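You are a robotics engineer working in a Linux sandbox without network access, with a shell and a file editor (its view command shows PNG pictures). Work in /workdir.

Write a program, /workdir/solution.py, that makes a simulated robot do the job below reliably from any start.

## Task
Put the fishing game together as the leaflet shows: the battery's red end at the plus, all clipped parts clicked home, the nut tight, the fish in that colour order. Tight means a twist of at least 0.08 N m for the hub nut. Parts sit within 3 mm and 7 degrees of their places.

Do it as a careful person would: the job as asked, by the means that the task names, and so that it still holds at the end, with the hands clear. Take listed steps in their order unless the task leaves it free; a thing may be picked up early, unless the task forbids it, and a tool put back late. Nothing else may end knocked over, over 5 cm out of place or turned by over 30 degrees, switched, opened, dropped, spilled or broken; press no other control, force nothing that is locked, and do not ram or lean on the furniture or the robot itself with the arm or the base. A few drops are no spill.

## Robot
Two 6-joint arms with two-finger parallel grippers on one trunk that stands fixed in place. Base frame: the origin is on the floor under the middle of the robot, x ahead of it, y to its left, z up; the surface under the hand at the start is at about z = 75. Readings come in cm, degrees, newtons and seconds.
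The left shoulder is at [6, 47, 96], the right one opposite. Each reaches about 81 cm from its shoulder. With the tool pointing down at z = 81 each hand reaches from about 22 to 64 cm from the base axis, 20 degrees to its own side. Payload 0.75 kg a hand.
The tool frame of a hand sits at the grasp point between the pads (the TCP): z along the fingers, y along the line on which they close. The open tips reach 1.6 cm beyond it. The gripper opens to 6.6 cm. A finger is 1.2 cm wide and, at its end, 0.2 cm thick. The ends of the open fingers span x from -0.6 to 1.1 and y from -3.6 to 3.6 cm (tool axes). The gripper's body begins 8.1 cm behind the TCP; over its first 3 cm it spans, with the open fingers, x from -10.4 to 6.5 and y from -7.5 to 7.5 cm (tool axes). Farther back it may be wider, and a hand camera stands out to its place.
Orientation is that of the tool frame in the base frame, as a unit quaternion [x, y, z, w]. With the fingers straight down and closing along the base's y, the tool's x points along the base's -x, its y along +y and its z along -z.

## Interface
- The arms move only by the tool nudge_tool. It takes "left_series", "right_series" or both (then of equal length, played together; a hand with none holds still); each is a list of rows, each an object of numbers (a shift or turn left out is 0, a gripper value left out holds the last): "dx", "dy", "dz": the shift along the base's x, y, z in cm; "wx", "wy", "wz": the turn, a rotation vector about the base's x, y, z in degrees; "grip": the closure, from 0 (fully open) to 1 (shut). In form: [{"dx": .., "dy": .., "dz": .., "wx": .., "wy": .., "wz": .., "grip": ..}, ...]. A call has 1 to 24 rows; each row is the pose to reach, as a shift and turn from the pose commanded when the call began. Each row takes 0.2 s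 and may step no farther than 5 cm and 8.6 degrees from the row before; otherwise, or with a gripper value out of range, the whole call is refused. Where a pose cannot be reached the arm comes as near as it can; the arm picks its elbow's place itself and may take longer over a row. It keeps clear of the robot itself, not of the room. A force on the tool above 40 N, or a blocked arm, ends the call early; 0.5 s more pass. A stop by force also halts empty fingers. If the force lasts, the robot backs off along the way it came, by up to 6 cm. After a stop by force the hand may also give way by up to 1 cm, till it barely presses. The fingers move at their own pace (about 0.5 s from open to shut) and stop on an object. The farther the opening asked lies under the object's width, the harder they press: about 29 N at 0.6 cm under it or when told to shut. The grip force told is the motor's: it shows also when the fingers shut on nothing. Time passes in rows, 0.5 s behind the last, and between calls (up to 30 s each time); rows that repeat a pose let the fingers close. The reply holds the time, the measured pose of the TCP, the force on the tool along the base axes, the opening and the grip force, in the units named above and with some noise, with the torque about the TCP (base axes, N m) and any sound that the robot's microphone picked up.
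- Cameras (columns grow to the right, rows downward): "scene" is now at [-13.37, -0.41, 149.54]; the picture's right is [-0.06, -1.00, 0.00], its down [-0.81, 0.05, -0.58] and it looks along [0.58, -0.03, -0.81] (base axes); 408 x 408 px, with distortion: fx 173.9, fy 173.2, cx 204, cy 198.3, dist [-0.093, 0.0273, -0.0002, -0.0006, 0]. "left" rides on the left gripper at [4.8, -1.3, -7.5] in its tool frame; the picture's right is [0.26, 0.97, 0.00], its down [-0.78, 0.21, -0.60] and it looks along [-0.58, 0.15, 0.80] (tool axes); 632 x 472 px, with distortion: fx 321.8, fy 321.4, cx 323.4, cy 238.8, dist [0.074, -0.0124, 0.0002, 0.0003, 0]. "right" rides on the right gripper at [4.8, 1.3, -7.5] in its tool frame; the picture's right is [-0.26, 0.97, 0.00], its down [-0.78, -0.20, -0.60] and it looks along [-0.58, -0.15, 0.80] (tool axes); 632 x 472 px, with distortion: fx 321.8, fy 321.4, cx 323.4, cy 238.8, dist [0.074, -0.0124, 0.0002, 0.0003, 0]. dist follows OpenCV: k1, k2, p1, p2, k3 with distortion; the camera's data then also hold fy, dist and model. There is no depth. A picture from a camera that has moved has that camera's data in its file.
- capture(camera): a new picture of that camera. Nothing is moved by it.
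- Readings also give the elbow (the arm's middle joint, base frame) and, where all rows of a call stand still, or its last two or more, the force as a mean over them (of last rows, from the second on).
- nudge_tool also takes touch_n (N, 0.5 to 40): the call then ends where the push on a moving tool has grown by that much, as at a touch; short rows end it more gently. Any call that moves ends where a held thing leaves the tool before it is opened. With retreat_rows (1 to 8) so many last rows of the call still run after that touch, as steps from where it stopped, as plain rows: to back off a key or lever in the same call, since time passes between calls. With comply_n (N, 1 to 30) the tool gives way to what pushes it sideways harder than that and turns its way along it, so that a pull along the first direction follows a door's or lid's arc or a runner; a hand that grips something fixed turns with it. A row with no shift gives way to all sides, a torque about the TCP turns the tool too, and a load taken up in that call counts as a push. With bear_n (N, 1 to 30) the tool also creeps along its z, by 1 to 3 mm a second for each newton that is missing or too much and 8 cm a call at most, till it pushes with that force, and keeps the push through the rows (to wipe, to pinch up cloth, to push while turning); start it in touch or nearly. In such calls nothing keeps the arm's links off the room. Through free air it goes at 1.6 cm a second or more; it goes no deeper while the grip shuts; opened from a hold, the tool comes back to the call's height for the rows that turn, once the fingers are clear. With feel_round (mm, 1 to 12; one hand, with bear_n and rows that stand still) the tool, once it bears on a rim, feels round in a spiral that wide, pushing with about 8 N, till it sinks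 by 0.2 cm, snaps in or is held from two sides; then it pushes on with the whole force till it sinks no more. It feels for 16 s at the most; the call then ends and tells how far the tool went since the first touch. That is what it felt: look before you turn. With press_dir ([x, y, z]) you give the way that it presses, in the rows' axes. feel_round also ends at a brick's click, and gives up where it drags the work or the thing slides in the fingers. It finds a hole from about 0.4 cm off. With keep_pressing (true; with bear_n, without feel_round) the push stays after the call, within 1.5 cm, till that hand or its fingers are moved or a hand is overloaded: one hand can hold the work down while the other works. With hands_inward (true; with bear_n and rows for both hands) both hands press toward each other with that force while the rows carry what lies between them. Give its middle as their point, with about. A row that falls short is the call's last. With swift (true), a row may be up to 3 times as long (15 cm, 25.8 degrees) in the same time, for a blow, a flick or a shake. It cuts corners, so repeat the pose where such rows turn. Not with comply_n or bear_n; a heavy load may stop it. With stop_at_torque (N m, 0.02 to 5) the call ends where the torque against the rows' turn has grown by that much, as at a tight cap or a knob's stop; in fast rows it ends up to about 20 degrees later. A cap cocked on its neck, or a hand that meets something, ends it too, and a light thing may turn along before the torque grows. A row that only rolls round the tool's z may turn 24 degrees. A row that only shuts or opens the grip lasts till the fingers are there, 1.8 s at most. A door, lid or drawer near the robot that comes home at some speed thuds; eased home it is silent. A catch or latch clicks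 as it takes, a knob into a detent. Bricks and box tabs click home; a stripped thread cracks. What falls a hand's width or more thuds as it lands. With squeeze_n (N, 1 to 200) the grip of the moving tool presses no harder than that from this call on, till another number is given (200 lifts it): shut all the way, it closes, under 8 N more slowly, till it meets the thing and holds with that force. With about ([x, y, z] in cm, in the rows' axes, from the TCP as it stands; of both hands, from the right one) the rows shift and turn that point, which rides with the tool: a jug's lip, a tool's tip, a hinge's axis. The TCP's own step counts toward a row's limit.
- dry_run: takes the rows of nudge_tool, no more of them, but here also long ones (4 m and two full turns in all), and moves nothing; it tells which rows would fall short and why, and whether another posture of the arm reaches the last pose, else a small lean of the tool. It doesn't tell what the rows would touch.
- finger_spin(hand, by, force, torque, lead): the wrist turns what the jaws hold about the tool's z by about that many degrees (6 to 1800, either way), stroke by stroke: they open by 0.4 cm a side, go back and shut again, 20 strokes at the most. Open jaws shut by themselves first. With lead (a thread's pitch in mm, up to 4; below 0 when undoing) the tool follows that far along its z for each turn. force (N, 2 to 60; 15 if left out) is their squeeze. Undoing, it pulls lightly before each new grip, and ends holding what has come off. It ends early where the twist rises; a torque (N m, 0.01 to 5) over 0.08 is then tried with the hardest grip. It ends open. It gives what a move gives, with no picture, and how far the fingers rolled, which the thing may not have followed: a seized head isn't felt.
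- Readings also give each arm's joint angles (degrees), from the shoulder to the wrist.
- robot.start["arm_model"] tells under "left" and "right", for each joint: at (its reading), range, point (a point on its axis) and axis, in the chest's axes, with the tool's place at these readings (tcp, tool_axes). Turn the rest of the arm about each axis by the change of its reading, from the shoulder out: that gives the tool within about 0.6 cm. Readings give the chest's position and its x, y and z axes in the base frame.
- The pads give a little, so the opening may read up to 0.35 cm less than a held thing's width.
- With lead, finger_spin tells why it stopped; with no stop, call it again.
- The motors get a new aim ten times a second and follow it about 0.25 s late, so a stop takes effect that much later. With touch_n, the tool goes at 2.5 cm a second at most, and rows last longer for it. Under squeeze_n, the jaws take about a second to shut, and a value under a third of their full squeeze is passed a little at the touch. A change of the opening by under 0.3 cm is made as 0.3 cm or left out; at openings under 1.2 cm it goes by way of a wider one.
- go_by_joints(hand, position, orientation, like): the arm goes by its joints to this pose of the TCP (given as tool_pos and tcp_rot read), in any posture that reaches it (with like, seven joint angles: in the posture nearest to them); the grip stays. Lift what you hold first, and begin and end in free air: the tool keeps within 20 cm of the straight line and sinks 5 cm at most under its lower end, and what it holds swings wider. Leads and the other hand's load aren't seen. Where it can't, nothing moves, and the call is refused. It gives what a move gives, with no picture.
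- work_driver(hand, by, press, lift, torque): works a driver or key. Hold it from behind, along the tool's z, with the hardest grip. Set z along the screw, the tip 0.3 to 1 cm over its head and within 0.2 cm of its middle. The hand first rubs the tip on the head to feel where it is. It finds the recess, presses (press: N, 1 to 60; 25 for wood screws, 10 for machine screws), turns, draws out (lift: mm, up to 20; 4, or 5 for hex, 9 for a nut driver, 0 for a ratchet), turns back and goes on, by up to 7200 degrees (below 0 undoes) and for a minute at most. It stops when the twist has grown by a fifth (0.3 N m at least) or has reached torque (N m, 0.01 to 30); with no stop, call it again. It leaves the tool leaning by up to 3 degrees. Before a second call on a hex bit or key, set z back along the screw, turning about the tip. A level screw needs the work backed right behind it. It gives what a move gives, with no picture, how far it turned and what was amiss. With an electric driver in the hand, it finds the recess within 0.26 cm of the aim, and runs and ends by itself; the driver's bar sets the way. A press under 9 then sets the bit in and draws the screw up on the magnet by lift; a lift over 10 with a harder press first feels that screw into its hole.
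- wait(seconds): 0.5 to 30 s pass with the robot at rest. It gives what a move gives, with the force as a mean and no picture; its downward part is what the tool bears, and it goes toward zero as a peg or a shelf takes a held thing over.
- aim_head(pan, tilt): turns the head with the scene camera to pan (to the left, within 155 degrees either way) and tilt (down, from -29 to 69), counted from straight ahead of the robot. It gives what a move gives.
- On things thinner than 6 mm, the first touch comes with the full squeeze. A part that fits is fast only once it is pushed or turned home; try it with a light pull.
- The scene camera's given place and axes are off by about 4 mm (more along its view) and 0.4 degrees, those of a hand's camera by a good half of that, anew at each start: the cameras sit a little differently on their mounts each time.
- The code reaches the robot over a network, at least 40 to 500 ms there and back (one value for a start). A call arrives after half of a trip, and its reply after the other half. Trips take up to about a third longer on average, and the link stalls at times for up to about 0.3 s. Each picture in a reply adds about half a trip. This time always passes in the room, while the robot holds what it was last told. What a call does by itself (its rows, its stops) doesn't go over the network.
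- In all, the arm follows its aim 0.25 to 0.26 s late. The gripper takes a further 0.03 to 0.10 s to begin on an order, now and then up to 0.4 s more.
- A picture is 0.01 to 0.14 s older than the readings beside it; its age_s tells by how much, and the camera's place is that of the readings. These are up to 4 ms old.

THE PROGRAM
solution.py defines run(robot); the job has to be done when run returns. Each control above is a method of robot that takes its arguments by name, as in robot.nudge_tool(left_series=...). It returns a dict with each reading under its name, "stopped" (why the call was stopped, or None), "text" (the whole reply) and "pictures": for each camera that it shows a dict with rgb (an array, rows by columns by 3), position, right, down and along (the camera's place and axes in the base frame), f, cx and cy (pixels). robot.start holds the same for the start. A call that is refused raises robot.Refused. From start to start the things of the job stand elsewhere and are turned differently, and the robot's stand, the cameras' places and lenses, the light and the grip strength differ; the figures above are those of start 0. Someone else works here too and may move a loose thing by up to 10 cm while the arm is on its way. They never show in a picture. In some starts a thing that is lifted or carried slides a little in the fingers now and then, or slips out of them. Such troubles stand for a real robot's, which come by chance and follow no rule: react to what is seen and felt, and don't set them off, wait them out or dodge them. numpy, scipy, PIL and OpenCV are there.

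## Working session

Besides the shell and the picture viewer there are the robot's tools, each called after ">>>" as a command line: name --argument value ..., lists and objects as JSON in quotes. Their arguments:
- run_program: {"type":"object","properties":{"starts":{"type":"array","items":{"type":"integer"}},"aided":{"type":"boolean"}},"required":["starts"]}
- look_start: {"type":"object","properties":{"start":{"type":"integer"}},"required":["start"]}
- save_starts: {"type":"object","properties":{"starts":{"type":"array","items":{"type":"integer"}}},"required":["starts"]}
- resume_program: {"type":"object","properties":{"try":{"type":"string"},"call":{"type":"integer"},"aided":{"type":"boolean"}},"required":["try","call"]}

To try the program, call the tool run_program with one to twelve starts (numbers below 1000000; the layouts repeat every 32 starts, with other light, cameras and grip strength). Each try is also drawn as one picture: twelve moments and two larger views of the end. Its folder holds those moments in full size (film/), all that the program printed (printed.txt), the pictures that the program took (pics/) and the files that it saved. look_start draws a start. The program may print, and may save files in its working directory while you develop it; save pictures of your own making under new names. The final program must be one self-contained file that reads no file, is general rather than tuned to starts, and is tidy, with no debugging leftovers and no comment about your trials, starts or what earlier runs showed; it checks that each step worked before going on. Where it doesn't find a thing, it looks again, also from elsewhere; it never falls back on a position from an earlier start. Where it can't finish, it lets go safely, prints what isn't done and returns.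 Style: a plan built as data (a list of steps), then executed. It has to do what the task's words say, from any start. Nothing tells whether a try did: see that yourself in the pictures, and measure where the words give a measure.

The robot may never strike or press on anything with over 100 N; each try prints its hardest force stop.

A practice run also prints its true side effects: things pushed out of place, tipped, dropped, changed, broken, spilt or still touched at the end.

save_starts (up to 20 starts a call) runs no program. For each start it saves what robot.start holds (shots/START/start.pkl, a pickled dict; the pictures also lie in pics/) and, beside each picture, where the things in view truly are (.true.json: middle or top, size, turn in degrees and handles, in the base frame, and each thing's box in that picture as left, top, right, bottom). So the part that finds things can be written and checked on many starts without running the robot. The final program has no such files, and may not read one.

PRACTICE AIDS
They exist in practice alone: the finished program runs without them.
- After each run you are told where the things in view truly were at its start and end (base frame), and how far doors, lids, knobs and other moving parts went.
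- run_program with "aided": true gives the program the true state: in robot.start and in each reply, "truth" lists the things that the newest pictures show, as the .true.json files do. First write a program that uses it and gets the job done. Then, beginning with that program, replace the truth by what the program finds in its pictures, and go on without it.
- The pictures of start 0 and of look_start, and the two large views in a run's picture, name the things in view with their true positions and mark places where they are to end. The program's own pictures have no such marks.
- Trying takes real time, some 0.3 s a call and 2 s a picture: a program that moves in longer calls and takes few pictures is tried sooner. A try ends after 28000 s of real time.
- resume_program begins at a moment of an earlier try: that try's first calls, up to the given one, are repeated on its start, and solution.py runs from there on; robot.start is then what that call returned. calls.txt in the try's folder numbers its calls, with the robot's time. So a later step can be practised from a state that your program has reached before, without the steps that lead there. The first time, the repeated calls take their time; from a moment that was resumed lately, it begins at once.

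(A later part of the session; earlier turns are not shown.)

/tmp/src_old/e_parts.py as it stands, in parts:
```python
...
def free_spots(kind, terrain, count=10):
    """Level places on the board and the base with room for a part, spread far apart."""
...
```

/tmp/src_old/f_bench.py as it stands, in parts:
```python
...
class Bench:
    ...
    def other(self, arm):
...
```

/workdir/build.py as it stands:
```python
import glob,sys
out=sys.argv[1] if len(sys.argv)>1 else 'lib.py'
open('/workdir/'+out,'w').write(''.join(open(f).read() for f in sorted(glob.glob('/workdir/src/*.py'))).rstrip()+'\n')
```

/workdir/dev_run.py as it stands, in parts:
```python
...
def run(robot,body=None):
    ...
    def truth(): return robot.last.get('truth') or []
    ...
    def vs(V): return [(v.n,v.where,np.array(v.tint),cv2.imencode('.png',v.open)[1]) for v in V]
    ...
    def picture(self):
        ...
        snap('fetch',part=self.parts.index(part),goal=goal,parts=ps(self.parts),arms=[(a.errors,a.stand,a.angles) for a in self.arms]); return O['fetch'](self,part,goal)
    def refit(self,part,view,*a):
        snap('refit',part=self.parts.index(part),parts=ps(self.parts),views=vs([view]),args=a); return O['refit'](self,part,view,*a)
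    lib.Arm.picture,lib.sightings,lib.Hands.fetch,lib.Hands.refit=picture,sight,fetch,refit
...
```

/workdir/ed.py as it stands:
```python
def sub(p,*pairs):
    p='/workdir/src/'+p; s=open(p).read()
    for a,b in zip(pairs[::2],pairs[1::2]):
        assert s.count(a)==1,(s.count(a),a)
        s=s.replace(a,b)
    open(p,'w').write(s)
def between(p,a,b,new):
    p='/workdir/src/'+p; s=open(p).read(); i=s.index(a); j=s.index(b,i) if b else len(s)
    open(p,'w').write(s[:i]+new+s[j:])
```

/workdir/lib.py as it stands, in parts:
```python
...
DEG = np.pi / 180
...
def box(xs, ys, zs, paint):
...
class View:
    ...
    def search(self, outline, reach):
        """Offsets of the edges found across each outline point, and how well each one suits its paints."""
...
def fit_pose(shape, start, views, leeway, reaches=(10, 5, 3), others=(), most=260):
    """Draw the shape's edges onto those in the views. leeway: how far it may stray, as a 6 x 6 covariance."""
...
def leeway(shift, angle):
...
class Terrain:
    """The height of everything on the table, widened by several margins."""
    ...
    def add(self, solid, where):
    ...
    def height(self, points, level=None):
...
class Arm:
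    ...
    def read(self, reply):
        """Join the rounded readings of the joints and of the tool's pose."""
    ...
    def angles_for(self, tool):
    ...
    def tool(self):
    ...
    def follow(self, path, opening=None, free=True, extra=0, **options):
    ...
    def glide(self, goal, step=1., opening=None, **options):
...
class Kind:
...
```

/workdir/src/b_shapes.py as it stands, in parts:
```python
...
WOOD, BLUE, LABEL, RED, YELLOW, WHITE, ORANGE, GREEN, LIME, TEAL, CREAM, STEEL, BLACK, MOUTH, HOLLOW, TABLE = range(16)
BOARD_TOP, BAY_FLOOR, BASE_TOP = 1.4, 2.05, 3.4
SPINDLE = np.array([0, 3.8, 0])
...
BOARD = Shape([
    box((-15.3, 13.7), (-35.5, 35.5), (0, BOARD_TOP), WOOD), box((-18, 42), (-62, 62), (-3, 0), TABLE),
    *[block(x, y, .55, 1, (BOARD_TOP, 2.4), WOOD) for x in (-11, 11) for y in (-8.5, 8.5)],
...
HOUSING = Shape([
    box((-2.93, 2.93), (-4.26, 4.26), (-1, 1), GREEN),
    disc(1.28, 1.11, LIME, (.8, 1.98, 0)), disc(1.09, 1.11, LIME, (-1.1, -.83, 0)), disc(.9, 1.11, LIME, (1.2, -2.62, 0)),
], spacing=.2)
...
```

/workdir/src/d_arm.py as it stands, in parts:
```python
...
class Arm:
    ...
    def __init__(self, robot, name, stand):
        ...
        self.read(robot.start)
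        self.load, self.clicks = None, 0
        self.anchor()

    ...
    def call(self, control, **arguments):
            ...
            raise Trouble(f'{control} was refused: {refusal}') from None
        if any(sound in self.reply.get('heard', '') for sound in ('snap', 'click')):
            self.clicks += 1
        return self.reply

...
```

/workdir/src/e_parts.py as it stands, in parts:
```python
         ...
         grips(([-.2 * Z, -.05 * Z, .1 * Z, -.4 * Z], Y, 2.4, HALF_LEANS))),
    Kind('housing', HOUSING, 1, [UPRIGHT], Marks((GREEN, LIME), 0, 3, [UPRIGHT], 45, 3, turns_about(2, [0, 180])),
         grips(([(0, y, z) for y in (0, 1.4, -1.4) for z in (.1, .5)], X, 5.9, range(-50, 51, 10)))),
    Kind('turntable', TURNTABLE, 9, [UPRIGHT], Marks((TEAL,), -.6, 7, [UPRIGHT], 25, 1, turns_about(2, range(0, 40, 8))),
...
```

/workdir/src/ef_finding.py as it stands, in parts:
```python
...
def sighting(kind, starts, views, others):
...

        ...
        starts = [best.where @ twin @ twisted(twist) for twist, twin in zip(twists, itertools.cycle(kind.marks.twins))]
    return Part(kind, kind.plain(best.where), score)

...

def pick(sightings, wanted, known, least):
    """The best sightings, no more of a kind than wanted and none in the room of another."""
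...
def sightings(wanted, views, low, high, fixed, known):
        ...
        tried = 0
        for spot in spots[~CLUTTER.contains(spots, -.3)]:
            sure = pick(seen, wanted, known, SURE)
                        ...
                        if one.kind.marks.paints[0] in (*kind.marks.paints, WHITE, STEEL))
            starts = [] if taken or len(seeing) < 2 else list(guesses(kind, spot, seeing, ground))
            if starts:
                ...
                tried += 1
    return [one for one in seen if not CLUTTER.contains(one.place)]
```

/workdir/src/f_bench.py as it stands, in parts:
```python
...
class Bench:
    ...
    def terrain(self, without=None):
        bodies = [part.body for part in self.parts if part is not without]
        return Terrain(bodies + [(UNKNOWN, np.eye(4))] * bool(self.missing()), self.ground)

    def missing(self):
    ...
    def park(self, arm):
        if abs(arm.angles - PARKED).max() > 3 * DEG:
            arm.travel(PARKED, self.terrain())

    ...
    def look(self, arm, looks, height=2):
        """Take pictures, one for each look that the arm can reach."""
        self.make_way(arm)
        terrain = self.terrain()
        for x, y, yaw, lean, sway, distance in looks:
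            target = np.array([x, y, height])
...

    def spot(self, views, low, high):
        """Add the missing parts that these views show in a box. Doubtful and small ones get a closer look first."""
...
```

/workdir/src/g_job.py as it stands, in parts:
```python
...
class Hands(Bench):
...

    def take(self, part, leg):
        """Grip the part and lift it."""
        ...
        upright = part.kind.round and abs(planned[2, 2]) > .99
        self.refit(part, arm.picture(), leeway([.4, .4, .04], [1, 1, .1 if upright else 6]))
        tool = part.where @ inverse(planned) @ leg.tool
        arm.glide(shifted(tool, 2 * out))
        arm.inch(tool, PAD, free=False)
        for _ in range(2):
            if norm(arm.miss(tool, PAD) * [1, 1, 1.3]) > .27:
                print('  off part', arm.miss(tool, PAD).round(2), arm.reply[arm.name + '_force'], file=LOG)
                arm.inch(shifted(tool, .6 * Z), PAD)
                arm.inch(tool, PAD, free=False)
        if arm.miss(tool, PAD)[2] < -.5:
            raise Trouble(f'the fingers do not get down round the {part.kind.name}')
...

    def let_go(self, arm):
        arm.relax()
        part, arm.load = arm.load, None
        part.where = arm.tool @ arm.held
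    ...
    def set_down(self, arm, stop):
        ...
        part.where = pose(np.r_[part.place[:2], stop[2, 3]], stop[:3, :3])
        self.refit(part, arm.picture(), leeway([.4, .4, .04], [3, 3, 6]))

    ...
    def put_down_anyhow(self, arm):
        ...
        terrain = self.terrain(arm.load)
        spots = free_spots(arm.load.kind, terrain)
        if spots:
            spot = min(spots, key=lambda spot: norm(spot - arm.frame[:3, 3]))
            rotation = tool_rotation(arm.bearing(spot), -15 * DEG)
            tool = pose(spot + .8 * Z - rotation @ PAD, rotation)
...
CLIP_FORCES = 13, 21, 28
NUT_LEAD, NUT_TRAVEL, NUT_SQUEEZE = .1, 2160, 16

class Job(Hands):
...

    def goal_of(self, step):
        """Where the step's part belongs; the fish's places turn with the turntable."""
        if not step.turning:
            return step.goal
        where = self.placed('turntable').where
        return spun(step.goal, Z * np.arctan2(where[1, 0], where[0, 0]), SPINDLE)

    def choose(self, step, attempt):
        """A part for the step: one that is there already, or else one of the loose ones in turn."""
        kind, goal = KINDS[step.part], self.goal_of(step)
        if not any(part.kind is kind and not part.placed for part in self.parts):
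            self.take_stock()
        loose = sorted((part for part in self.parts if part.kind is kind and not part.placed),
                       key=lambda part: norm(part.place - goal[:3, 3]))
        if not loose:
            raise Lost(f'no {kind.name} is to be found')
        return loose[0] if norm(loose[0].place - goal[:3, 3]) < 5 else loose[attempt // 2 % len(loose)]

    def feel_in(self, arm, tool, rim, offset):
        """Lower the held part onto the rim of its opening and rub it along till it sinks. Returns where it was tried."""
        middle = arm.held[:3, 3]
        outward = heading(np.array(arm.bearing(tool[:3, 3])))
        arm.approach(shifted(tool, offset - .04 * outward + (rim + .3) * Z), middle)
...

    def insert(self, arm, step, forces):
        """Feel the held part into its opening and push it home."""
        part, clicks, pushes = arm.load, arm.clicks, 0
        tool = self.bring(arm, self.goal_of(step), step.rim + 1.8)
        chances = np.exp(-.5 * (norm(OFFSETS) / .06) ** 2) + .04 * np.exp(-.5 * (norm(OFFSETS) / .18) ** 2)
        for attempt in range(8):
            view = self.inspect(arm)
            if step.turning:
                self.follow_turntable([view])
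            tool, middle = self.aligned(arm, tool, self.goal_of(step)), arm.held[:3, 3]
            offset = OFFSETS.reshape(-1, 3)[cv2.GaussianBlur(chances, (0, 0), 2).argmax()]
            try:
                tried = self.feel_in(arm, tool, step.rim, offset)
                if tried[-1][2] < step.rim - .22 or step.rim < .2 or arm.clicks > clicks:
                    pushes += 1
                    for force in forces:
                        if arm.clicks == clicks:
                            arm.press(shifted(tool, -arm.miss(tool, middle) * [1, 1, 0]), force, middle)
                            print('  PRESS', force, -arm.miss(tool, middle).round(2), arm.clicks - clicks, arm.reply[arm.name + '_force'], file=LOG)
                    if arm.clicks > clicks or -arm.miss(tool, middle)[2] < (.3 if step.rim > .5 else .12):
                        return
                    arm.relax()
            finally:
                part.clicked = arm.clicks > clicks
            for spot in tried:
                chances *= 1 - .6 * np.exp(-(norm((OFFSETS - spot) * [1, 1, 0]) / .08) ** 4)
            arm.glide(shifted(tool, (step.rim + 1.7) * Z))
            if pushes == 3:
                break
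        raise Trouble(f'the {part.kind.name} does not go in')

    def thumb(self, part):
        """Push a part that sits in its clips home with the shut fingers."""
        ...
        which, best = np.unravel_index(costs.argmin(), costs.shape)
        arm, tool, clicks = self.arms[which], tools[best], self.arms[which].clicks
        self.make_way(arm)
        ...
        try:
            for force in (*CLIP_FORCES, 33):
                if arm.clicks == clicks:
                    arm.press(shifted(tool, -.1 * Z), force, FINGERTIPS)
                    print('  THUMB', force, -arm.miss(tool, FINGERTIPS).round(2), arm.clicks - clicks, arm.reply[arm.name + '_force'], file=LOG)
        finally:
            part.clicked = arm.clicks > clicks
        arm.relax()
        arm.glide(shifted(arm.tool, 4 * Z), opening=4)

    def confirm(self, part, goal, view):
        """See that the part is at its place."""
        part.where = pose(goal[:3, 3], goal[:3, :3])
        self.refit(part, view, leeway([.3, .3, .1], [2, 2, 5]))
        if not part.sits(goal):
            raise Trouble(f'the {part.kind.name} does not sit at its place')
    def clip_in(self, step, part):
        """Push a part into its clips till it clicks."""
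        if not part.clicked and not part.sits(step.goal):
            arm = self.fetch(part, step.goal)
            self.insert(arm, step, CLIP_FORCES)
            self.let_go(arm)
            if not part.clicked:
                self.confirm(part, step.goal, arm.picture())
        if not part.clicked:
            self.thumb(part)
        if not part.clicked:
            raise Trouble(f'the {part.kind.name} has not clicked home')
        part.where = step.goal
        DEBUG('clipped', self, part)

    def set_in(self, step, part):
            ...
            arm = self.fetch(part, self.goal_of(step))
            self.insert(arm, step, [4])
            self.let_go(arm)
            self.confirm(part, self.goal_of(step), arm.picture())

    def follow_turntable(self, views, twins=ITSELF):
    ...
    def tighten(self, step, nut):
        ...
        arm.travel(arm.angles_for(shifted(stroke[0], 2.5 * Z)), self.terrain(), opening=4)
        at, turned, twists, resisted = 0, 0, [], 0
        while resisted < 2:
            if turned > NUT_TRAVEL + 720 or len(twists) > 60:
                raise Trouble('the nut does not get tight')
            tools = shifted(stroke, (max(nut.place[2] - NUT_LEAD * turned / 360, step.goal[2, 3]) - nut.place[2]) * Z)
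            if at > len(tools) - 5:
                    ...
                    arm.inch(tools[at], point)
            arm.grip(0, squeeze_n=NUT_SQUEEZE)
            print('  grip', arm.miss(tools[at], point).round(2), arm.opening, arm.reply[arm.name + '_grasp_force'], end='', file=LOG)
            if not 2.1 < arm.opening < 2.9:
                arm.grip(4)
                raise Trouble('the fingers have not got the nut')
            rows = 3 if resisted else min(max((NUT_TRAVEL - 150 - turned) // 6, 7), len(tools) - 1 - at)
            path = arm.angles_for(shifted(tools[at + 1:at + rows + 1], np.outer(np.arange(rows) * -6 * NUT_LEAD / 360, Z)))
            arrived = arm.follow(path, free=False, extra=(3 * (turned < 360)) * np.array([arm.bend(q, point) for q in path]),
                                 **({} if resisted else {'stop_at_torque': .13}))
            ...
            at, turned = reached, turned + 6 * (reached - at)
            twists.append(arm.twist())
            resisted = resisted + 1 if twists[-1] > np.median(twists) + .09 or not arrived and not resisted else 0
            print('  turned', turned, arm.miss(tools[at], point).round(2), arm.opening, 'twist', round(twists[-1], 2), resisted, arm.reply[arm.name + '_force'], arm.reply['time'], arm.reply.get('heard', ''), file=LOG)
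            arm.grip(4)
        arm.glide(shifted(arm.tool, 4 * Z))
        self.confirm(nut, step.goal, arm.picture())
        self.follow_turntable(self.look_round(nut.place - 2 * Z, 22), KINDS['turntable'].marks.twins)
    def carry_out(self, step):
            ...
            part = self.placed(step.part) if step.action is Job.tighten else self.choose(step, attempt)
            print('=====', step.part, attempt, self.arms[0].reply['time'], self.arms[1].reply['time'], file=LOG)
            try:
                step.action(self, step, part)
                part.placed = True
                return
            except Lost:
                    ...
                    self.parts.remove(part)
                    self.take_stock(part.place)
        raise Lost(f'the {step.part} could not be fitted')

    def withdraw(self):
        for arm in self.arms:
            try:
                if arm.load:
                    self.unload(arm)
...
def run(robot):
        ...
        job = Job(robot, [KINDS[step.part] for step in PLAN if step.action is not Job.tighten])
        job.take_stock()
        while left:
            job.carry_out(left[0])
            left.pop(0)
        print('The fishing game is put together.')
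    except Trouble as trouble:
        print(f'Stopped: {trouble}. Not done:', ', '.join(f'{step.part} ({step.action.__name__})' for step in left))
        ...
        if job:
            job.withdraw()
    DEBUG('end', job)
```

```bash
cd /workdir; python3 - <<'E'
from ed import *
sub('ef_finding.py',"[] if taken or len(seeing) < 2 else","[] if taken or not seeing else",
"    return Part(kind, kind.plain(best.where), score)","    return Part(kind, kind.plain(best.where), score * min(.5 + len(views) / 6, 1))",
"    return [one for one in seen if not CLUTTER.contains(one.place)]","    return [one for one in seen if on_table(one.place)]",
"spots[~CLUTTER.contains(spots, -.3)]","spots[on_table(spots, .5)]",
"def pick(",'''def on_table(places, margin=0):
    return (places[..., 0] > TABLE_EDGE - margin) & ~CLUTTER.contains(places, -margin)


def pick(''')
sub('b_shapes.py',"BOARD_TOP, BAY_FLOOR, BASE_TOP = 1.4, 2.05, 3.4","BOARD_TOP, BAY_FLOOR, BASE_TOP, TABLE_EDGE = 1.4, 2.05, 3.4, -18","box((-18, 42), (-62, 62)","box((TABLE_EDGE, 42), (-62, 62)")
sub('f_bench.py','''        bodies = [part.body for part in self.parts if part is not without]
        return Terrain(bodies + [(UNKNOWN, np.eye(4))] * bool(self.missing()), self.ground)
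''','''        return Terrain([part.body for part in self.parts if part is not without], self.ground)

    def cover(self):
        """The terrain, with room for the parts that have not been found."""
        return Terrain([(UNKNOWN, np.eye(4))] * bool(self.missing()), self.terrain())
''',"arm.travel(PARKED, self.terrain())","arm.travel(PARKED, self.cover())",'''        self.make_way(arm)
        terrain = self.terrain()
''','''        self.make_way(arm)
        terrain = self.cover()
''')
between('f_bench.py',"    def spot(self",None,'''    def look_closer(self, one):
        """What close pictures show at and about a part that was sighted."""
        mark, reach = carry(one.where, one.kind.mark[None])[0], np.array([one.kind.marks.radius + 3] * 2 + [4])
        views = self.look_round(mark, 15 + one.kind.span)
        near = sightings(self.missing(), views, mark - reach, mark + reach, self.fixed, self.parts)
        if views and not any(other.kind is one.kind and other.score > SURE for other in near):
            near.append(sighting(one.kind, [one.where], views, self.around(one)))
        print('closer', one.kind.name, one.place.round(1), round(one.score, 2), len(views), [(p.kind.name, p.place.round(1).tolist(), round(float(p.score), 2)) for p in near if p.score > .15], file=LOG)
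        DEBUG('closer', one, views)
        return near

    def spot(self, views, low, high):
        """Add the missing parts that these views show in a box. Doubtful and small ones get a closer look first."""
        seen, likely = sightings(self.missing(), views, low, high, self.fixed, self.parts), []
        self.parts += [one for one in pick(seen, self.missing(), self.parts, SURE) if one.kind.name not in FICKLE]
        for _ in range(3):
            for one in pick(seen, self.missing(), self.parts, .15):
                if pick([one], self.missing(), self.parts, 0):
                    near = self.look_closer(one)
                    self.parts += pick(near, self.missing(), self.parts, SURE)
                    seen, likely = [other for other in seen if norm(other.place - one.place) > 2], likely + near
        self.parts += pick(likely, self.missing(), self.parts, .27)
        DEBUG('stock', self, views)

    def take_stock(self, kinds, near=None):
        """Find the missing parts of these kinds: about where one was last, then all over the table, and again from
        elsewhere."""
        if near is not None:
            near = np.r_[near[:2], 2]
            self.spot(self.look_round(near, 32), np.maximum(near - 14, TABLE_TOP[0]), np.minimum(near + 14, TABLE_TOP[1]))
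        for turn_by in (0, 35, -35):
            if set(kinds) & set(self.missing()) or not all(arm.tuned for arm in self.arms):
                self.spot(self.survey(turn_by), *TABLE_TOP)
        if not all(arm.tuned for arm in self.arms):
            raise Trouble('the hand cameras do not see the base')


''')
# ---- job
between('g_job.py',"    def refit(","    def take(",'''    def refit(self, part, views, spread):
        """Fit a part anew where it is thought to be, or a little way off."""
        shape, others = part.kind.shape, self.around(part)
        near, far = (fit_pose(shape, part.where, views, spread, reaches, others) for reaches in ((14, 7, 4, 3), (36, 16, 7, 4, 3)))
        fit = far if far.score > near.score + .06 else near
        share = fill(shape, fit.where, views, others)
        print('  refit', part.kind.name, round(near.score, 2), round(far.score, 2), round(share, 2), (fit.where - part.where)[:3, 3].round(2), fit.where[:3, 3].round(2), round(part.kind.unlikeness(fit.where, part.where) / DEG), DEBUG('refit', views[0], [(shape, fit.where)], part), file=LOG)
        if fit.score < .24 or fit.score * share < .14:
            raise Trouble(f'the {part.kind.name} is not where it should be')
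        part.where = fit.where

''')
sub('g_job.py',"self.refit(part, arm.picture(), leeway([.4, .4, .04], [1, 1,","self.refit(part, [arm.picture()], leeway([.4, .4, .04], [1, 1,",
"self.refit(part, arm.picture(), leeway([.4, .4, .04], [3, 3, 6]))","self.refit(part, [arm.picture()], leeway([.4, .4, .04], [3, 3, 6]))",
'''        arm.inch(tool, PAD, free=False)
        for _''','''        arm.inch(tool, PAD, out, free=False)
        for _''','''                arm.inch(shifted(tool, .6 * Z), PAD)
                arm.inch(tool, PAD, free=False)
        if arm.miss(tool, PAD)[2] < -.5:''','''                arm.inch(shifted(tool, .6 * out), PAD, out)
                arm.inch(tool, PAD, out, free=False)
        if arm.miss(tool, PAD) @ out < -.5:''',
'''        spots = free_spots(arm.load.kind, terrain)
        if spots:
            spot = min(spots, key=lambda spot: norm(spot - arm.frame[:3, 3]))
''','''        spots = [stop[:3, 3] for stop in stopovers(arm.load.kind, terrain)]
        if spots:
            spot = min(spots, key=lambda spot: norm(spot - arm.tool[:3, 3]) + norm(spot - arm.frame[:3, 3]))
            spot = np.r_[spot[:2], terrain.height(spot)]
''',
'''    def choose(self, step, attempt):
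        """A part for the step: one that is there already, or else one of the loose ones in turn."""
        kind, goal = KINDS[step.part], self.goal_of(step)
        if not any(part.kind is kind and not part.placed for part in self.parts):
            self.take_stock()
        loose = sorted((part for part in self.parts if part.kind is kind and not part.placed),
                       key=lambda part: norm(part.place - goal[:3, 3]))
        if not loose:
            raise Lost(f'no {kind.name} is to be found')
        return loose[0] if norm(loose[0].place - goal[:3, 3]) < 5 else loose[attempt // 2 % len(loose)]
''','''    def choose(self, step, attempt):
        """A part for the step: one that is on the game already, or else the loose ones in turn, the handiest first."""
        kind, goal = KINDS[step.part], self.goal_of(step)
        if not any(part.kind is kind and not part.placed for part in self.parts):
            self.take_stock([kind])
        loose = [part for part in self.parts if part.kind is kind and not part.placed]
        if not loose:
            raise Lost(f'no {kind.name} is to be found')
        nearest = min(loose, key=lambda part: norm(part.place - goal[:3, 3]))
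        if len(loose) == 1 or norm(nearest.place - goal[:3, 3]) < 5:
            return nearest
        loose.sort(key=lambda part: holds(self.arms, kind, kind.grips, part.where, self.terrain(part), .4)[0].min()
                   + kind.unlikeness(part.where, goal) - 9 * (part.place[2] > 4.6))
        return loose[attempt // 2 % len(loose)]
''',
'''                    pushes += 1
''','''                    pushes += 1
                    if step.turning:
                        arm.inch(self.aligned(arm, tool, self.goal_of(step, STEERING)), middle, free=False)
''',
'''    def goal_of(self, step):
        """Where the step's part belongs; the fish's places turn with the turntable."""
        if not step.turning:
            return step.goal
        where = self.placed('turntable').where
        return spun(step.goal, Z * np.arctan2(where[1, 0], where[0, 0]), SPINDLE)
''','''    def goal_of(self, step, steering=0):
        """Where the step's part belongs. The fish's places turn with the turntable; steering turns them back."""
        if not step.turning:
            return step.goal
        yaw = turn_vector(self.placed('turntable').where[:3, :3])[2]
        return spun(step.goal, Z * (yaw - np.clip(yaw, -steering, steering)), SPINDLE)
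''',
"NUT_LEAD, NUT_TRAVEL, NUT_SQUEEZE = .1, 2160, 16","NUT_LEAD, NUT_TRAVEL, NUT_TWIST = .1, 2160, .1\nSTEERING = 3 * DEG",
'''    def confirm(self, part, goal, view):
        """See that the part is at its place."""
        part.where = pose(goal[:3, 3], goal[:3, :3])
        self.refit(part, view, leeway([.3, .3, .1], [2, 2, 5]))
''','''    def confirm(self, part, goal, views):
        """See that the part is at its place."""
        part.where = goal
        self.refit(part, views, leeway([.3, .3, .1], [2, 2, 5]))
''',"self.confirm(part, step.goal, arm.picture())","self.confirm(part, step.goal, [arm.picture()])",
'''            self.insert(arm, step, [4])
            self.let_go(arm)
            self.confirm(part, self.goal_of(step), arm.picture())
''','''            self.insert(arm, step, [] if step.turning else [4])
            self.let_go(arm)
            views = [arm.picture()]
            if step.turning:
                self.follow_turntable(views)
            self.confirm(part, self.goal_of(step), views)
''',
"self.confirm(nut, step.goal, arm.picture())","self.confirm(nut, step.goal, [arm.picture()])",
'''        at, turned, twists, resisted = 0, 0, [], 0
        while resisted < 2:
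            if turned > NUT_TRAVEL + 720 or len(twists) > 60:
                raise Trouble('the nut does not get tight')
''','''        arm.follow(arm.angles_for(shifted(stroke[:8], 2.5 * Z)))
        at, turned, resisted, friction = 0, 0, 0, arm.twist()
        print(' friction', friction, file=LOG)
        for count in itertools.count():
            if turned > NUT_TRAVEL + 720 or count > 70:
                raise Trouble('the nut does not get tight')
''',"arm.grip(0, squeeze_n=NUT_SQUEEZE)","arm.grip(0, squeeze_n=22 if resisted else 16)",
"rows = 3 if resisted else","rows = 4 if resisted else",
'''            twists.append(arm.twist())
            resisted = resisted + 1 if twists[-1] > np.median(twists) + .09 or not arrived and not resisted else 0
            print('  turned', turned, arm.miss(tools[at], point).round(2), arm.opening, 'twist', round(twists[-1], 2), resisted,''','''            twist = arm.twist() - friction
            resisted = resisted + 1 if twist > NUT_TWIST or not arrived and not resisted else 0
            print('  turned', turned, arm.miss(tools[at], point).round(2), arm.opening, 'twist', round(twist, 2), resisted,''',
'''            arm.grip(4)
        arm.glide(shifted(arm.tool, 4 * Z))
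''','''            arm.grip(4)
            if resisted == 2:
                break
        arm.glide(shifted(arm.tool, 4 * Z))
''',
"                part.placed = True\n","                part.placed = part.placed or step\n",
"self.take_stock(part.place)","self.take_stock([part.kind], part.place)",
'''    def withdraw(self):''','''    def review(self):
        """Look over the finished game. Returns the steps of the parts that are no longer seen at their places."""
        views = self.look_round(SPINDLE + 6 * Z, 24)
        self.follow_turntable(views)
        undone = []
        for part in [part for part in self.parts if part.placed and part.placed.turning]:
            try:
                self.confirm(part, self.goal_of(part.placed), views)
            except Trouble as trouble:
                print(f'{trouble}; looking for it')
                print('TROUBLE review', trouble, file=LOG)
                undone.append(part.placed)
                self.parts.remove(part)
        if undone:
            self.take_stock(self.missing(), SPINDLE)
        return undone

    def withdraw(self):''',
'''        job.take_stock()
        while left:
            job.carry_out(left[0])
            left.pop(0)
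        print('The fishing game is put together.')
''','''        job.take_stock(job.wanted)
        for _ in range(3):
            while left:
                job.carry_out(left[0])
                left.pop(0)
            left = job.review()
            if not left:
                return print('The fishing game is put together.')
        raise Lost('some parts are not seen at their places')
''',"""            job.withdraw()
    DEBUG('end', job)""","""            job.withdraw()
        DEBUG('end', job)""")
s=open('dev_run.py').read()
s=s.replace("def refit(self,part,view,*a):","def refit(self,part,views,*a):").replace("views=vs([view]),args=a); return O['refit'](self,part,view,*a)","views=vs(views),args=a); return O['refit'](self,part,views,*a)")
open('dev_run.py','w').write(s)
E
python3 build.py; cat > t32.py <<'E'
"""re-run the recorded sightings() calls: t32.py RUN [max]"""
from snap import *
for name in sys.argv[1:]:
    r=Run(name); done=set()
    for x in r.of('sight'):
        key=(len(x['views']),tuple(np.round(x['low']/3)))
        if key in done: continue
        done.add(key)
        V=r.views(x); W=[KINDS[k] for k in x['wanted']]; K=r.parts(x['known']); T=r.truth(x); t0=time.process_time()
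        F=pick(sightings(W,V,x['low'],x['high'],FIXED,K),W,K,.15); out=[]
        for p in F:
            C=[t for t in T if t[0]==p.kind.name] or [('',np.ones(3)*99,0)]; t=min(C,key=lambda t:norm(t[1]-p.place)); d=norm(t[1]-p.place); tilt=angle_between(p.where[:3,2],Z)/DEG
            dt=abs(tilt-t[2]) if p.kind.name not in('rod','battery') else abs(tilt-90)
            if d>.22 or dt>5 or p.score<.42 or len(V)<5: out.append(f"{'BAD ' if d>.22 or dt>5 else ''}{p.kind.name} {p.score:.2f} d{d:.2f} {tilt:.0f}/{t[2]}"+(f' {p.place.round(1)}' if d>1 else ''))
        miss=list(W)
        for p in F: miss.remove(p.kind)
        miss=[k.name for k in miss if any(t[0]==k.name and (t[1]>x['low']).all() and (t[1]<x['high']).all() and min([9]+[norm(t[1]-q.place) for q in K+F])>1 for t in T)]
        print(name,x['n'],len(V),f'{time.process_time()-t0:.0f}s',out,'MISSED' if miss else '',miss or '')
E
(python3 t32.py 031_start0 031_start2 > v/o1.txt 2>&1 &  python3 t32.py 031_start5 031_start16 > v/o2.txt 2>&1; wait); cat v/o1.txt v/o2.txt | grep -v "\[\]  $" | cut -c1-220
```

```text
031_start0 65 30 21s ['BAD yellow fish 0.28 d1.14 174/0 [ 14.9 -33.2   2.8]']  
031_start0 71 3 0s ['cog 0.55 d0.08 1/0']  
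031_start0 78 3 2s ['motor 0.49 d0.09 141/140']  
031_start0 85 3 2s ['nut 0.43 d0.08 89/90']  
031_start0 91 3 2s ['battery 0.48 d0.03 89/0']  
031_start0 98 3 1s ['yellow fish 0.55 d0.03 0/0']  
031_start0 271 3 5s ['battery 0.55 d0.04 89/0', 'BAD motor 0.18 d52.69 117/140 [-18.    9.1   1.5]']  
031_start0 1188 3 1s ['motor 0.57 d0.11 164/162']  
031_start0 1194 3 1s ['motor 0.53 d0.09 163/162']  
031_start2 65 30 19s ['red fish 0.36 d0.07 88/88']  
031_start2 71 3 1s ['cog 0.63 d0.05 1/0']  
031_start2 78 3 1s ['motor 0.53 d0.04 88/90']  
031_start2 85 3 0s ['nut 0.69 d0.06 1/0']  
031_start2 91 3 0s ['battery 0.50 d0.09 90/0']  
031_start2 98 3 1s ['red fish 0.32 d0.08 89/88']  
031_start2 269 3 0s ['BAD nut 0.57 d0.10 7/0']  
031_start2 275 3 0s ['nut 0.67 d0.11 1/0']  
031_start2 542 3 1s ['red fish 0.30 d0.17 84/88']  
031_start2 711 3 0s ['red fish 0.63 d0.09 91/88']  
031_start5 65 30 18s ['yellow fish 0.40 d0.01 1/0', 'red fish 0.37 d0.08 89/88']  
031_start5 72 3 1s ['nut 0.58 d0.05 56/56']  
031_start5 78 3 1s ['cog 0.45 d0.07 61/58']  
031_start5 85 3 1s ['motor 0.54 d0.03 1/0']  
031_start5 91 3 3s ['yellow fish 0.38 d0.07 1/0']  
031_start5 97 3 1s ['red fish 0.34 d0.09 89/88']  
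031_start5 290 3 1s ['housing 0.54 d0.08 1/0']  
031_start5 361 3 0s ['nut 0.55 d0.17 91/90']  
031_start5 392 3 0s ['nut 0.54 d0.08 90/90']  
031_start5 398 3 1s ['nut 0.43 d0.09 90/90']  
031_start16 65 30 23s ['BAD rod 0.49 d3.60 90/0 [-13.6 -25.    2.5]', 'yellow fish 0.37 d0.04 0/0']  
031_start16 71 3 2s ['cog 0.63 d0.06 1/0']  
031_start16 78 3 0s ['yellow fish 0.58 d0.06 0/0']  
031_start16 85 3 3s ['motor 0.41 d0.04 89/90']  
031_start16 92 3 1s ['yellow fish 0.48 d0.06 1/0']  
031_start16 117 3 2s ['nut 0.61 d0.11 61/61']  
031_start16 282 3 1s ['BAD housing 0.22 d0.12 2/180']  
031_start16 288 3 1s ['BAD housing 0.26 d0.13 0/180']  
```

```bash
cd /workdir; python3 - <<'E'
from ed import *
sub('b_shapes.py',"    box((-2.93, 2.93), (-4.26, 4.26), (-1, 1), GREEN),\n","""    box((-2.93, 2.93), (-4.26, 4.26), (.8, 1), GREEN), box((-2.93, 2.93), (-4.26, -4.06), (-1, 1), GREEN),
    *[block(x, 0, .1, 4.26, (-1, 1), GREEN) for x in (-2.83, 2.83)],
""")
sub('e_parts.py',"""Kind('housing', HOUSING, 1, [UPRIGHT], Marks((GREEN, LIME), 0, 3, [UPRIGHT], 45, 3, turns_about(2, [0, 180])),
         grips(([(0, y, z) for y in (0, 1.4, -1.4) for z in (.1, .5)], X, 5.9, range(-50, 51, 10)))),""",
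"""Kind('housing', HOUSING, 1, [UPRIGHT, 90 * X],
         Marks((GREEN, LIME), 0, 3, [UPRIGHT, 180 * X, 90 * X], 45, 3, turns_about(2, [0, 180])),
         grips(([(0, 0, .1), (0, 0, .5), (0, 1.4, .2), (0, -1.4, .2)], X, 5.9, ANY_LEAN))),""")
sub('d_arm.py',"self.load, self.clicks = None, 0","self.load = self.work = None",
"""        if any(sound in self.reply.get('heard', '') for sound in ('snap', 'click')):
            self.clicks += 1
""","""        if self.work and any(sound in self.reply.get('heard', '') for sound in ('snap', 'click')):
            self.work.clicked = True
""")
between('g_job.py',"    def insert(","    def thumb(",'''    def insert(self, arm, step, forces):
        """Feel the held part into its opening and push it home."""
        part, pushes = arm.load, 0
        tool = self.bring(arm, self.goal_of(step), step.rim + 1.8)
        chances = np.exp(-.5 * (norm(OFFSETS) / .06) ** 2) + .04 * np.exp(-.5 * (norm(OFFSETS) / .18) ** 2)
        for _ in range(8):
            view = self.inspect(arm)
            if step.turning:
                self.follow_turntable([view])
            tool, middle = self.aligned(arm, tool, self.goal_of(step)), arm.held[:3, 3]
            offset = OFFSETS.reshape(-1, 3)[cv2.GaussianBlur(chances, (0, 0), 2).argmax()]
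            tried = self.feel_in(arm, tool, step.rim, offset)
            if tried[-1][2] < step.rim - .22 or step.rim < .2 or part.clicked:
                pushes += 1
                if step.turning:
                    arm.inch(self.aligned(arm, tool, self.goal_of(step, STEERING)), middle, free=False)
                for force in forces:
                    if not part.clicked:
                        arm.press(shifted(tool, -arm.miss(tool, middle) * [1, 1, 0]), force, middle)
                        print('  PRESS', force, -arm.miss(tool, middle).round(2), part.clicked, arm.reply[arm.name + '_force'], file=LOG)
                arm.relax()
                if part.clicked or -arm.miss(tool, middle)[2] < (.3 if step.rim > .5 else .15):
                    return
            for spot in tried:
                chances *= 1 - .6 * np.exp(-(norm((OFFSETS - spot) * [1, 1, 0]) / .08) ** 4)
            arm.glide(shifted(tool, (step.rim + 1.7) * Z))
            if pushes == 3:
                break
        raise Trouble(f'the {part.kind.name} does not go in')

''')
sub('g_job.py',"arm, tool, clicks = self.arms[which], tools[best], self.arms[which].clicks","arm, tool = self.arms[which], tools[best]",
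'''        try:
            for force in (*CLIP_FORCES, 33):
                if arm.clicks == clicks:
                    arm.press(shifted(tool, -.1 * Z), force, FINGERTIPS)
                    print('  THUMB', force, -arm.miss(tool, FINGERTIPS).round(2), arm.clicks - clicks, arm.reply[arm.name + '_force'], file=LOG)
        finally:
            part.clicked = arm.clicks > clicks
''','''        for force in (*CLIP_FORCES, 33):
            if not part.clicked:
                arm.press(shifted(tool, -.1 * Z), force, FINGERTIPS)
                print('  THUMB', force, -arm.miss(tool, FINGERTIPS).round(2), part.clicked, arm.reply[arm.name + '_force'], file=LOG)
''',
'''        if not part.clicked and not part.sits(step.goal):
            arm = self.fetch(part, step.goal)
            self.insert(arm, step, CLIP_FORCES)
            self.let_go(arm)
            if not part.clicked:
                self.confirm(part, step.goal, [arm.picture()])
        if not part.clicked:
            self.thumb(part)
''','''        if not part.clicked:
            arm = self.fetch(part, step.goal)
            self.insert(arm, step, CLIP_FORCES)
            self.let_go(arm)
        if not part.clicked:
            self.confirm(part, step.goal, [arm.picture()])
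            self.thumb(part)
''',
'''            print('=====', step.part''','''            for arm in self.arms:
                arm.work = part
            print('=====', step.part''',
'''    def let_go(self, arm):
        arm.relax()
''','''    def let_go(self, arm):
        arm.relax()
''')
E
python3 build.py; python3 t32.py 031_start16 031_start5 | grep -i "hous\| 30 "; cat > t33.py <<'E'
from snap import *
r=Run('031_start16')
x=[x for x in r.of('fetch') if x['parts'][x['part']][0]=='housing'][0]; j=r.job(x); part=j.parts[x['part']]
for w in (part.where,pose((-2.1,-40.4,1.1),turn(Z*1.5)@turn(X*np.pi))):
    part.where=w
    for _ in range(4):
        t0=time.process_time(); leg=choose_leg(j.arms,part,x['goal'],j.terrain(part)); print(time.process_time()-t0)
        if leg.stop is None: break
        part.where=leg.stop
for k in KINDS.values():
    t0=time.process_time(); S=list(stopovers(k,j.terrain())); print(k.name,len(S),round(time.process_time()-t0,2),sorted({tuple(s[:2,3].round().astype(int).tolist()) for s in S})[:14])
E
python3 t33.py
```

```text
031_start16 65 30 25s ['BAD rod 0.49 d3.60 90/0 [-13.6 -25.    2.5]', 'yellow fish 0.37 d0.04 0/0']  
031_start16 282 3 1s ['housing 0.38 d0.10 178/180']  
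031_start16 288 3 1s ['housing 0.48 d0.09 180/180']  
031_start5 65 30 19s ['yellow fish 0.40 d0.01 1/0', 'red fish 0.37 d0.08 89/88']  
031_start5 290 3 1s ['housing 0.52 d0.09 1/0']  
leg housing right cost 0.9 0.1 tilt 17 None
0.0723348479999999
leg housing right cost 1.0 15.7 tilt 30 (array([ 1. , -2. ,  7.7]), array([0., 1., 0.]))
1.867543548
leg housing left cost 3.6 4.2 tilt 50 None
1.8909048569999998
battery 120 0.45 [(-13, -12), (-13, -11), (-13, -10), (-13, 11), (-13, 12), (-13, 14), (-12, -13), (-12, -12), (-12, 0), (-12, 12), (-12, 13), (-12, 15), (-11, 15), (-6, -24)]
motor 360 1.15 [(-13, -14), (-13, -13), (-13, -12), (-13, -11), (-13, -10), (-13, -3), (-13, 4), (-13, 11), (-13, 12), (-13, 13), (-13, 14), (-12, -14), (-12, -13), (-12, -12)]
cog 130 0.48 [(-13, -12), (-13, -11), (-13, -10), (-13, -3), (-13, 4), (-12, 0), (-8, 11), (-6, -10), (-6, -3), (-6, 4), (-3, -16), (-1, 9), (0, 8), (2, 1)]
housing 240 0.8 [(-13, -42), (-13, -41), (-13, -40), (-13, -3), (-13, 8), (-13, 14), (-13, 40), (-13, 41), (-13, 42), (-12, -13), (-12, 12), (-12, 13), (-12, 15), (-12, 16)]
turntable 0 0.46 []
nut 130 0.43 [(-13, -12), (-13, -11), (-13, -3), (-13, 4), (-12, 0), (-12, 12), (-8, 11), (-7, 11), (-6, -10), (-6, -3), (-6, 4), (-3, -16), (-1, 9), (0, 8)]
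red fish 130 0.45 [(-13, -13), (-13, -12), (-13, -11), (-13, -3), (-13, 4), (-13, 11), (-13, 13), (-12, -14), (-12, -12), (-12, 13), (-12, 14), (-12, 16), (-8, 16), (-7, -23)]
yellow fish 130 0.44 [(-13, -13), (-13, -12), (-13, -11), (-13, -3), (-13, 4), (-13, 11), (-13, 13), (-12, -14), (-12, -12), (-12, 13), (-12, 14), (-12, 16), (-8, 16), (-7, -23)]
white fish 130 0.46 [(-13, -13), (-13, -12), (-13, -11), (-13, -3), (-13, 4), (-13, 11), (-13, 13), (-12, -14), (-12, -12), (-12, 13), (-12, 14), (-12, 16), (-8, 16), (-7, -23)]
rod 95 0.42 [(-13, -42), (-13, -41), (-13, -38), (-13, -37), (-13, -3), (-13, 4), (-13, 11), (-13, 38), (-13, 41), (-13, 42), (-12, 39), (-11, -43), (-10, -14), (-10, 26)]
```

```bash
cd /workdir; cat > sm.py <<'E'
"""sm.py RUNPREFIX : short summary of the logs"""
import sys,glob,re
for d in sorted(glob.glob(f'/workdir/runs/{sys.argv[1]}_start*'),key=lambda d:int(d.split('start')[-1])):
    try: L=open(d+'/log.txt').read().splitlines()
    except OSError: continue
    step='';out=[];taps=0;legs=0;t0=None
    for i,l in enumerate(L):
        if l.startswith('====='):
            if taps>2: out.append(f'{step}: {taps} taps')
            step=re.match(r'===== (\D+) ',l)[1]; taps=0
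            if t0 is None: t0=max(map(float,l.split()[-2:]))
        if 'TAP' in l: taps+=1
        if l.startswith('leg'): legs+=1
        if 'THUMB' in l and 'THUMB' not in L[i-1]: out.append(f'{step}: thumb')
        if 'TROUBLE' in l: out.append(f'[{i+1}] '+l[8:])
        if 'STOP' in l and 'torque' not in l and 'twist' not in l: out.append(f'[{i+1}] '+l.strip()[:90])
        if 'Traceback' in l: out.append('CRASH '+L[-1])
    tt=[l for l in L if l.startswith('  turntable')]; tw=[re.search(r'turned (\d+).*twist (\S+)',l).groups() for l in L if 'turned' in l and 'twist' in l]
    P=open(d+'/printed.txt').read().strip().splitlines() if glob.glob(d+'/printed.txt') else ['']
    print(d.split('/')[-1],'survey',t0,L[-1][:12],'legs',legs,'yaw',tt[-1].split()[-1] if tt else '','nut',tw[-2:],'|',(P or [''])[-1][:70]); 
    for o in out[:14]: print('    ',o)
E
```

```text
(no output)
```

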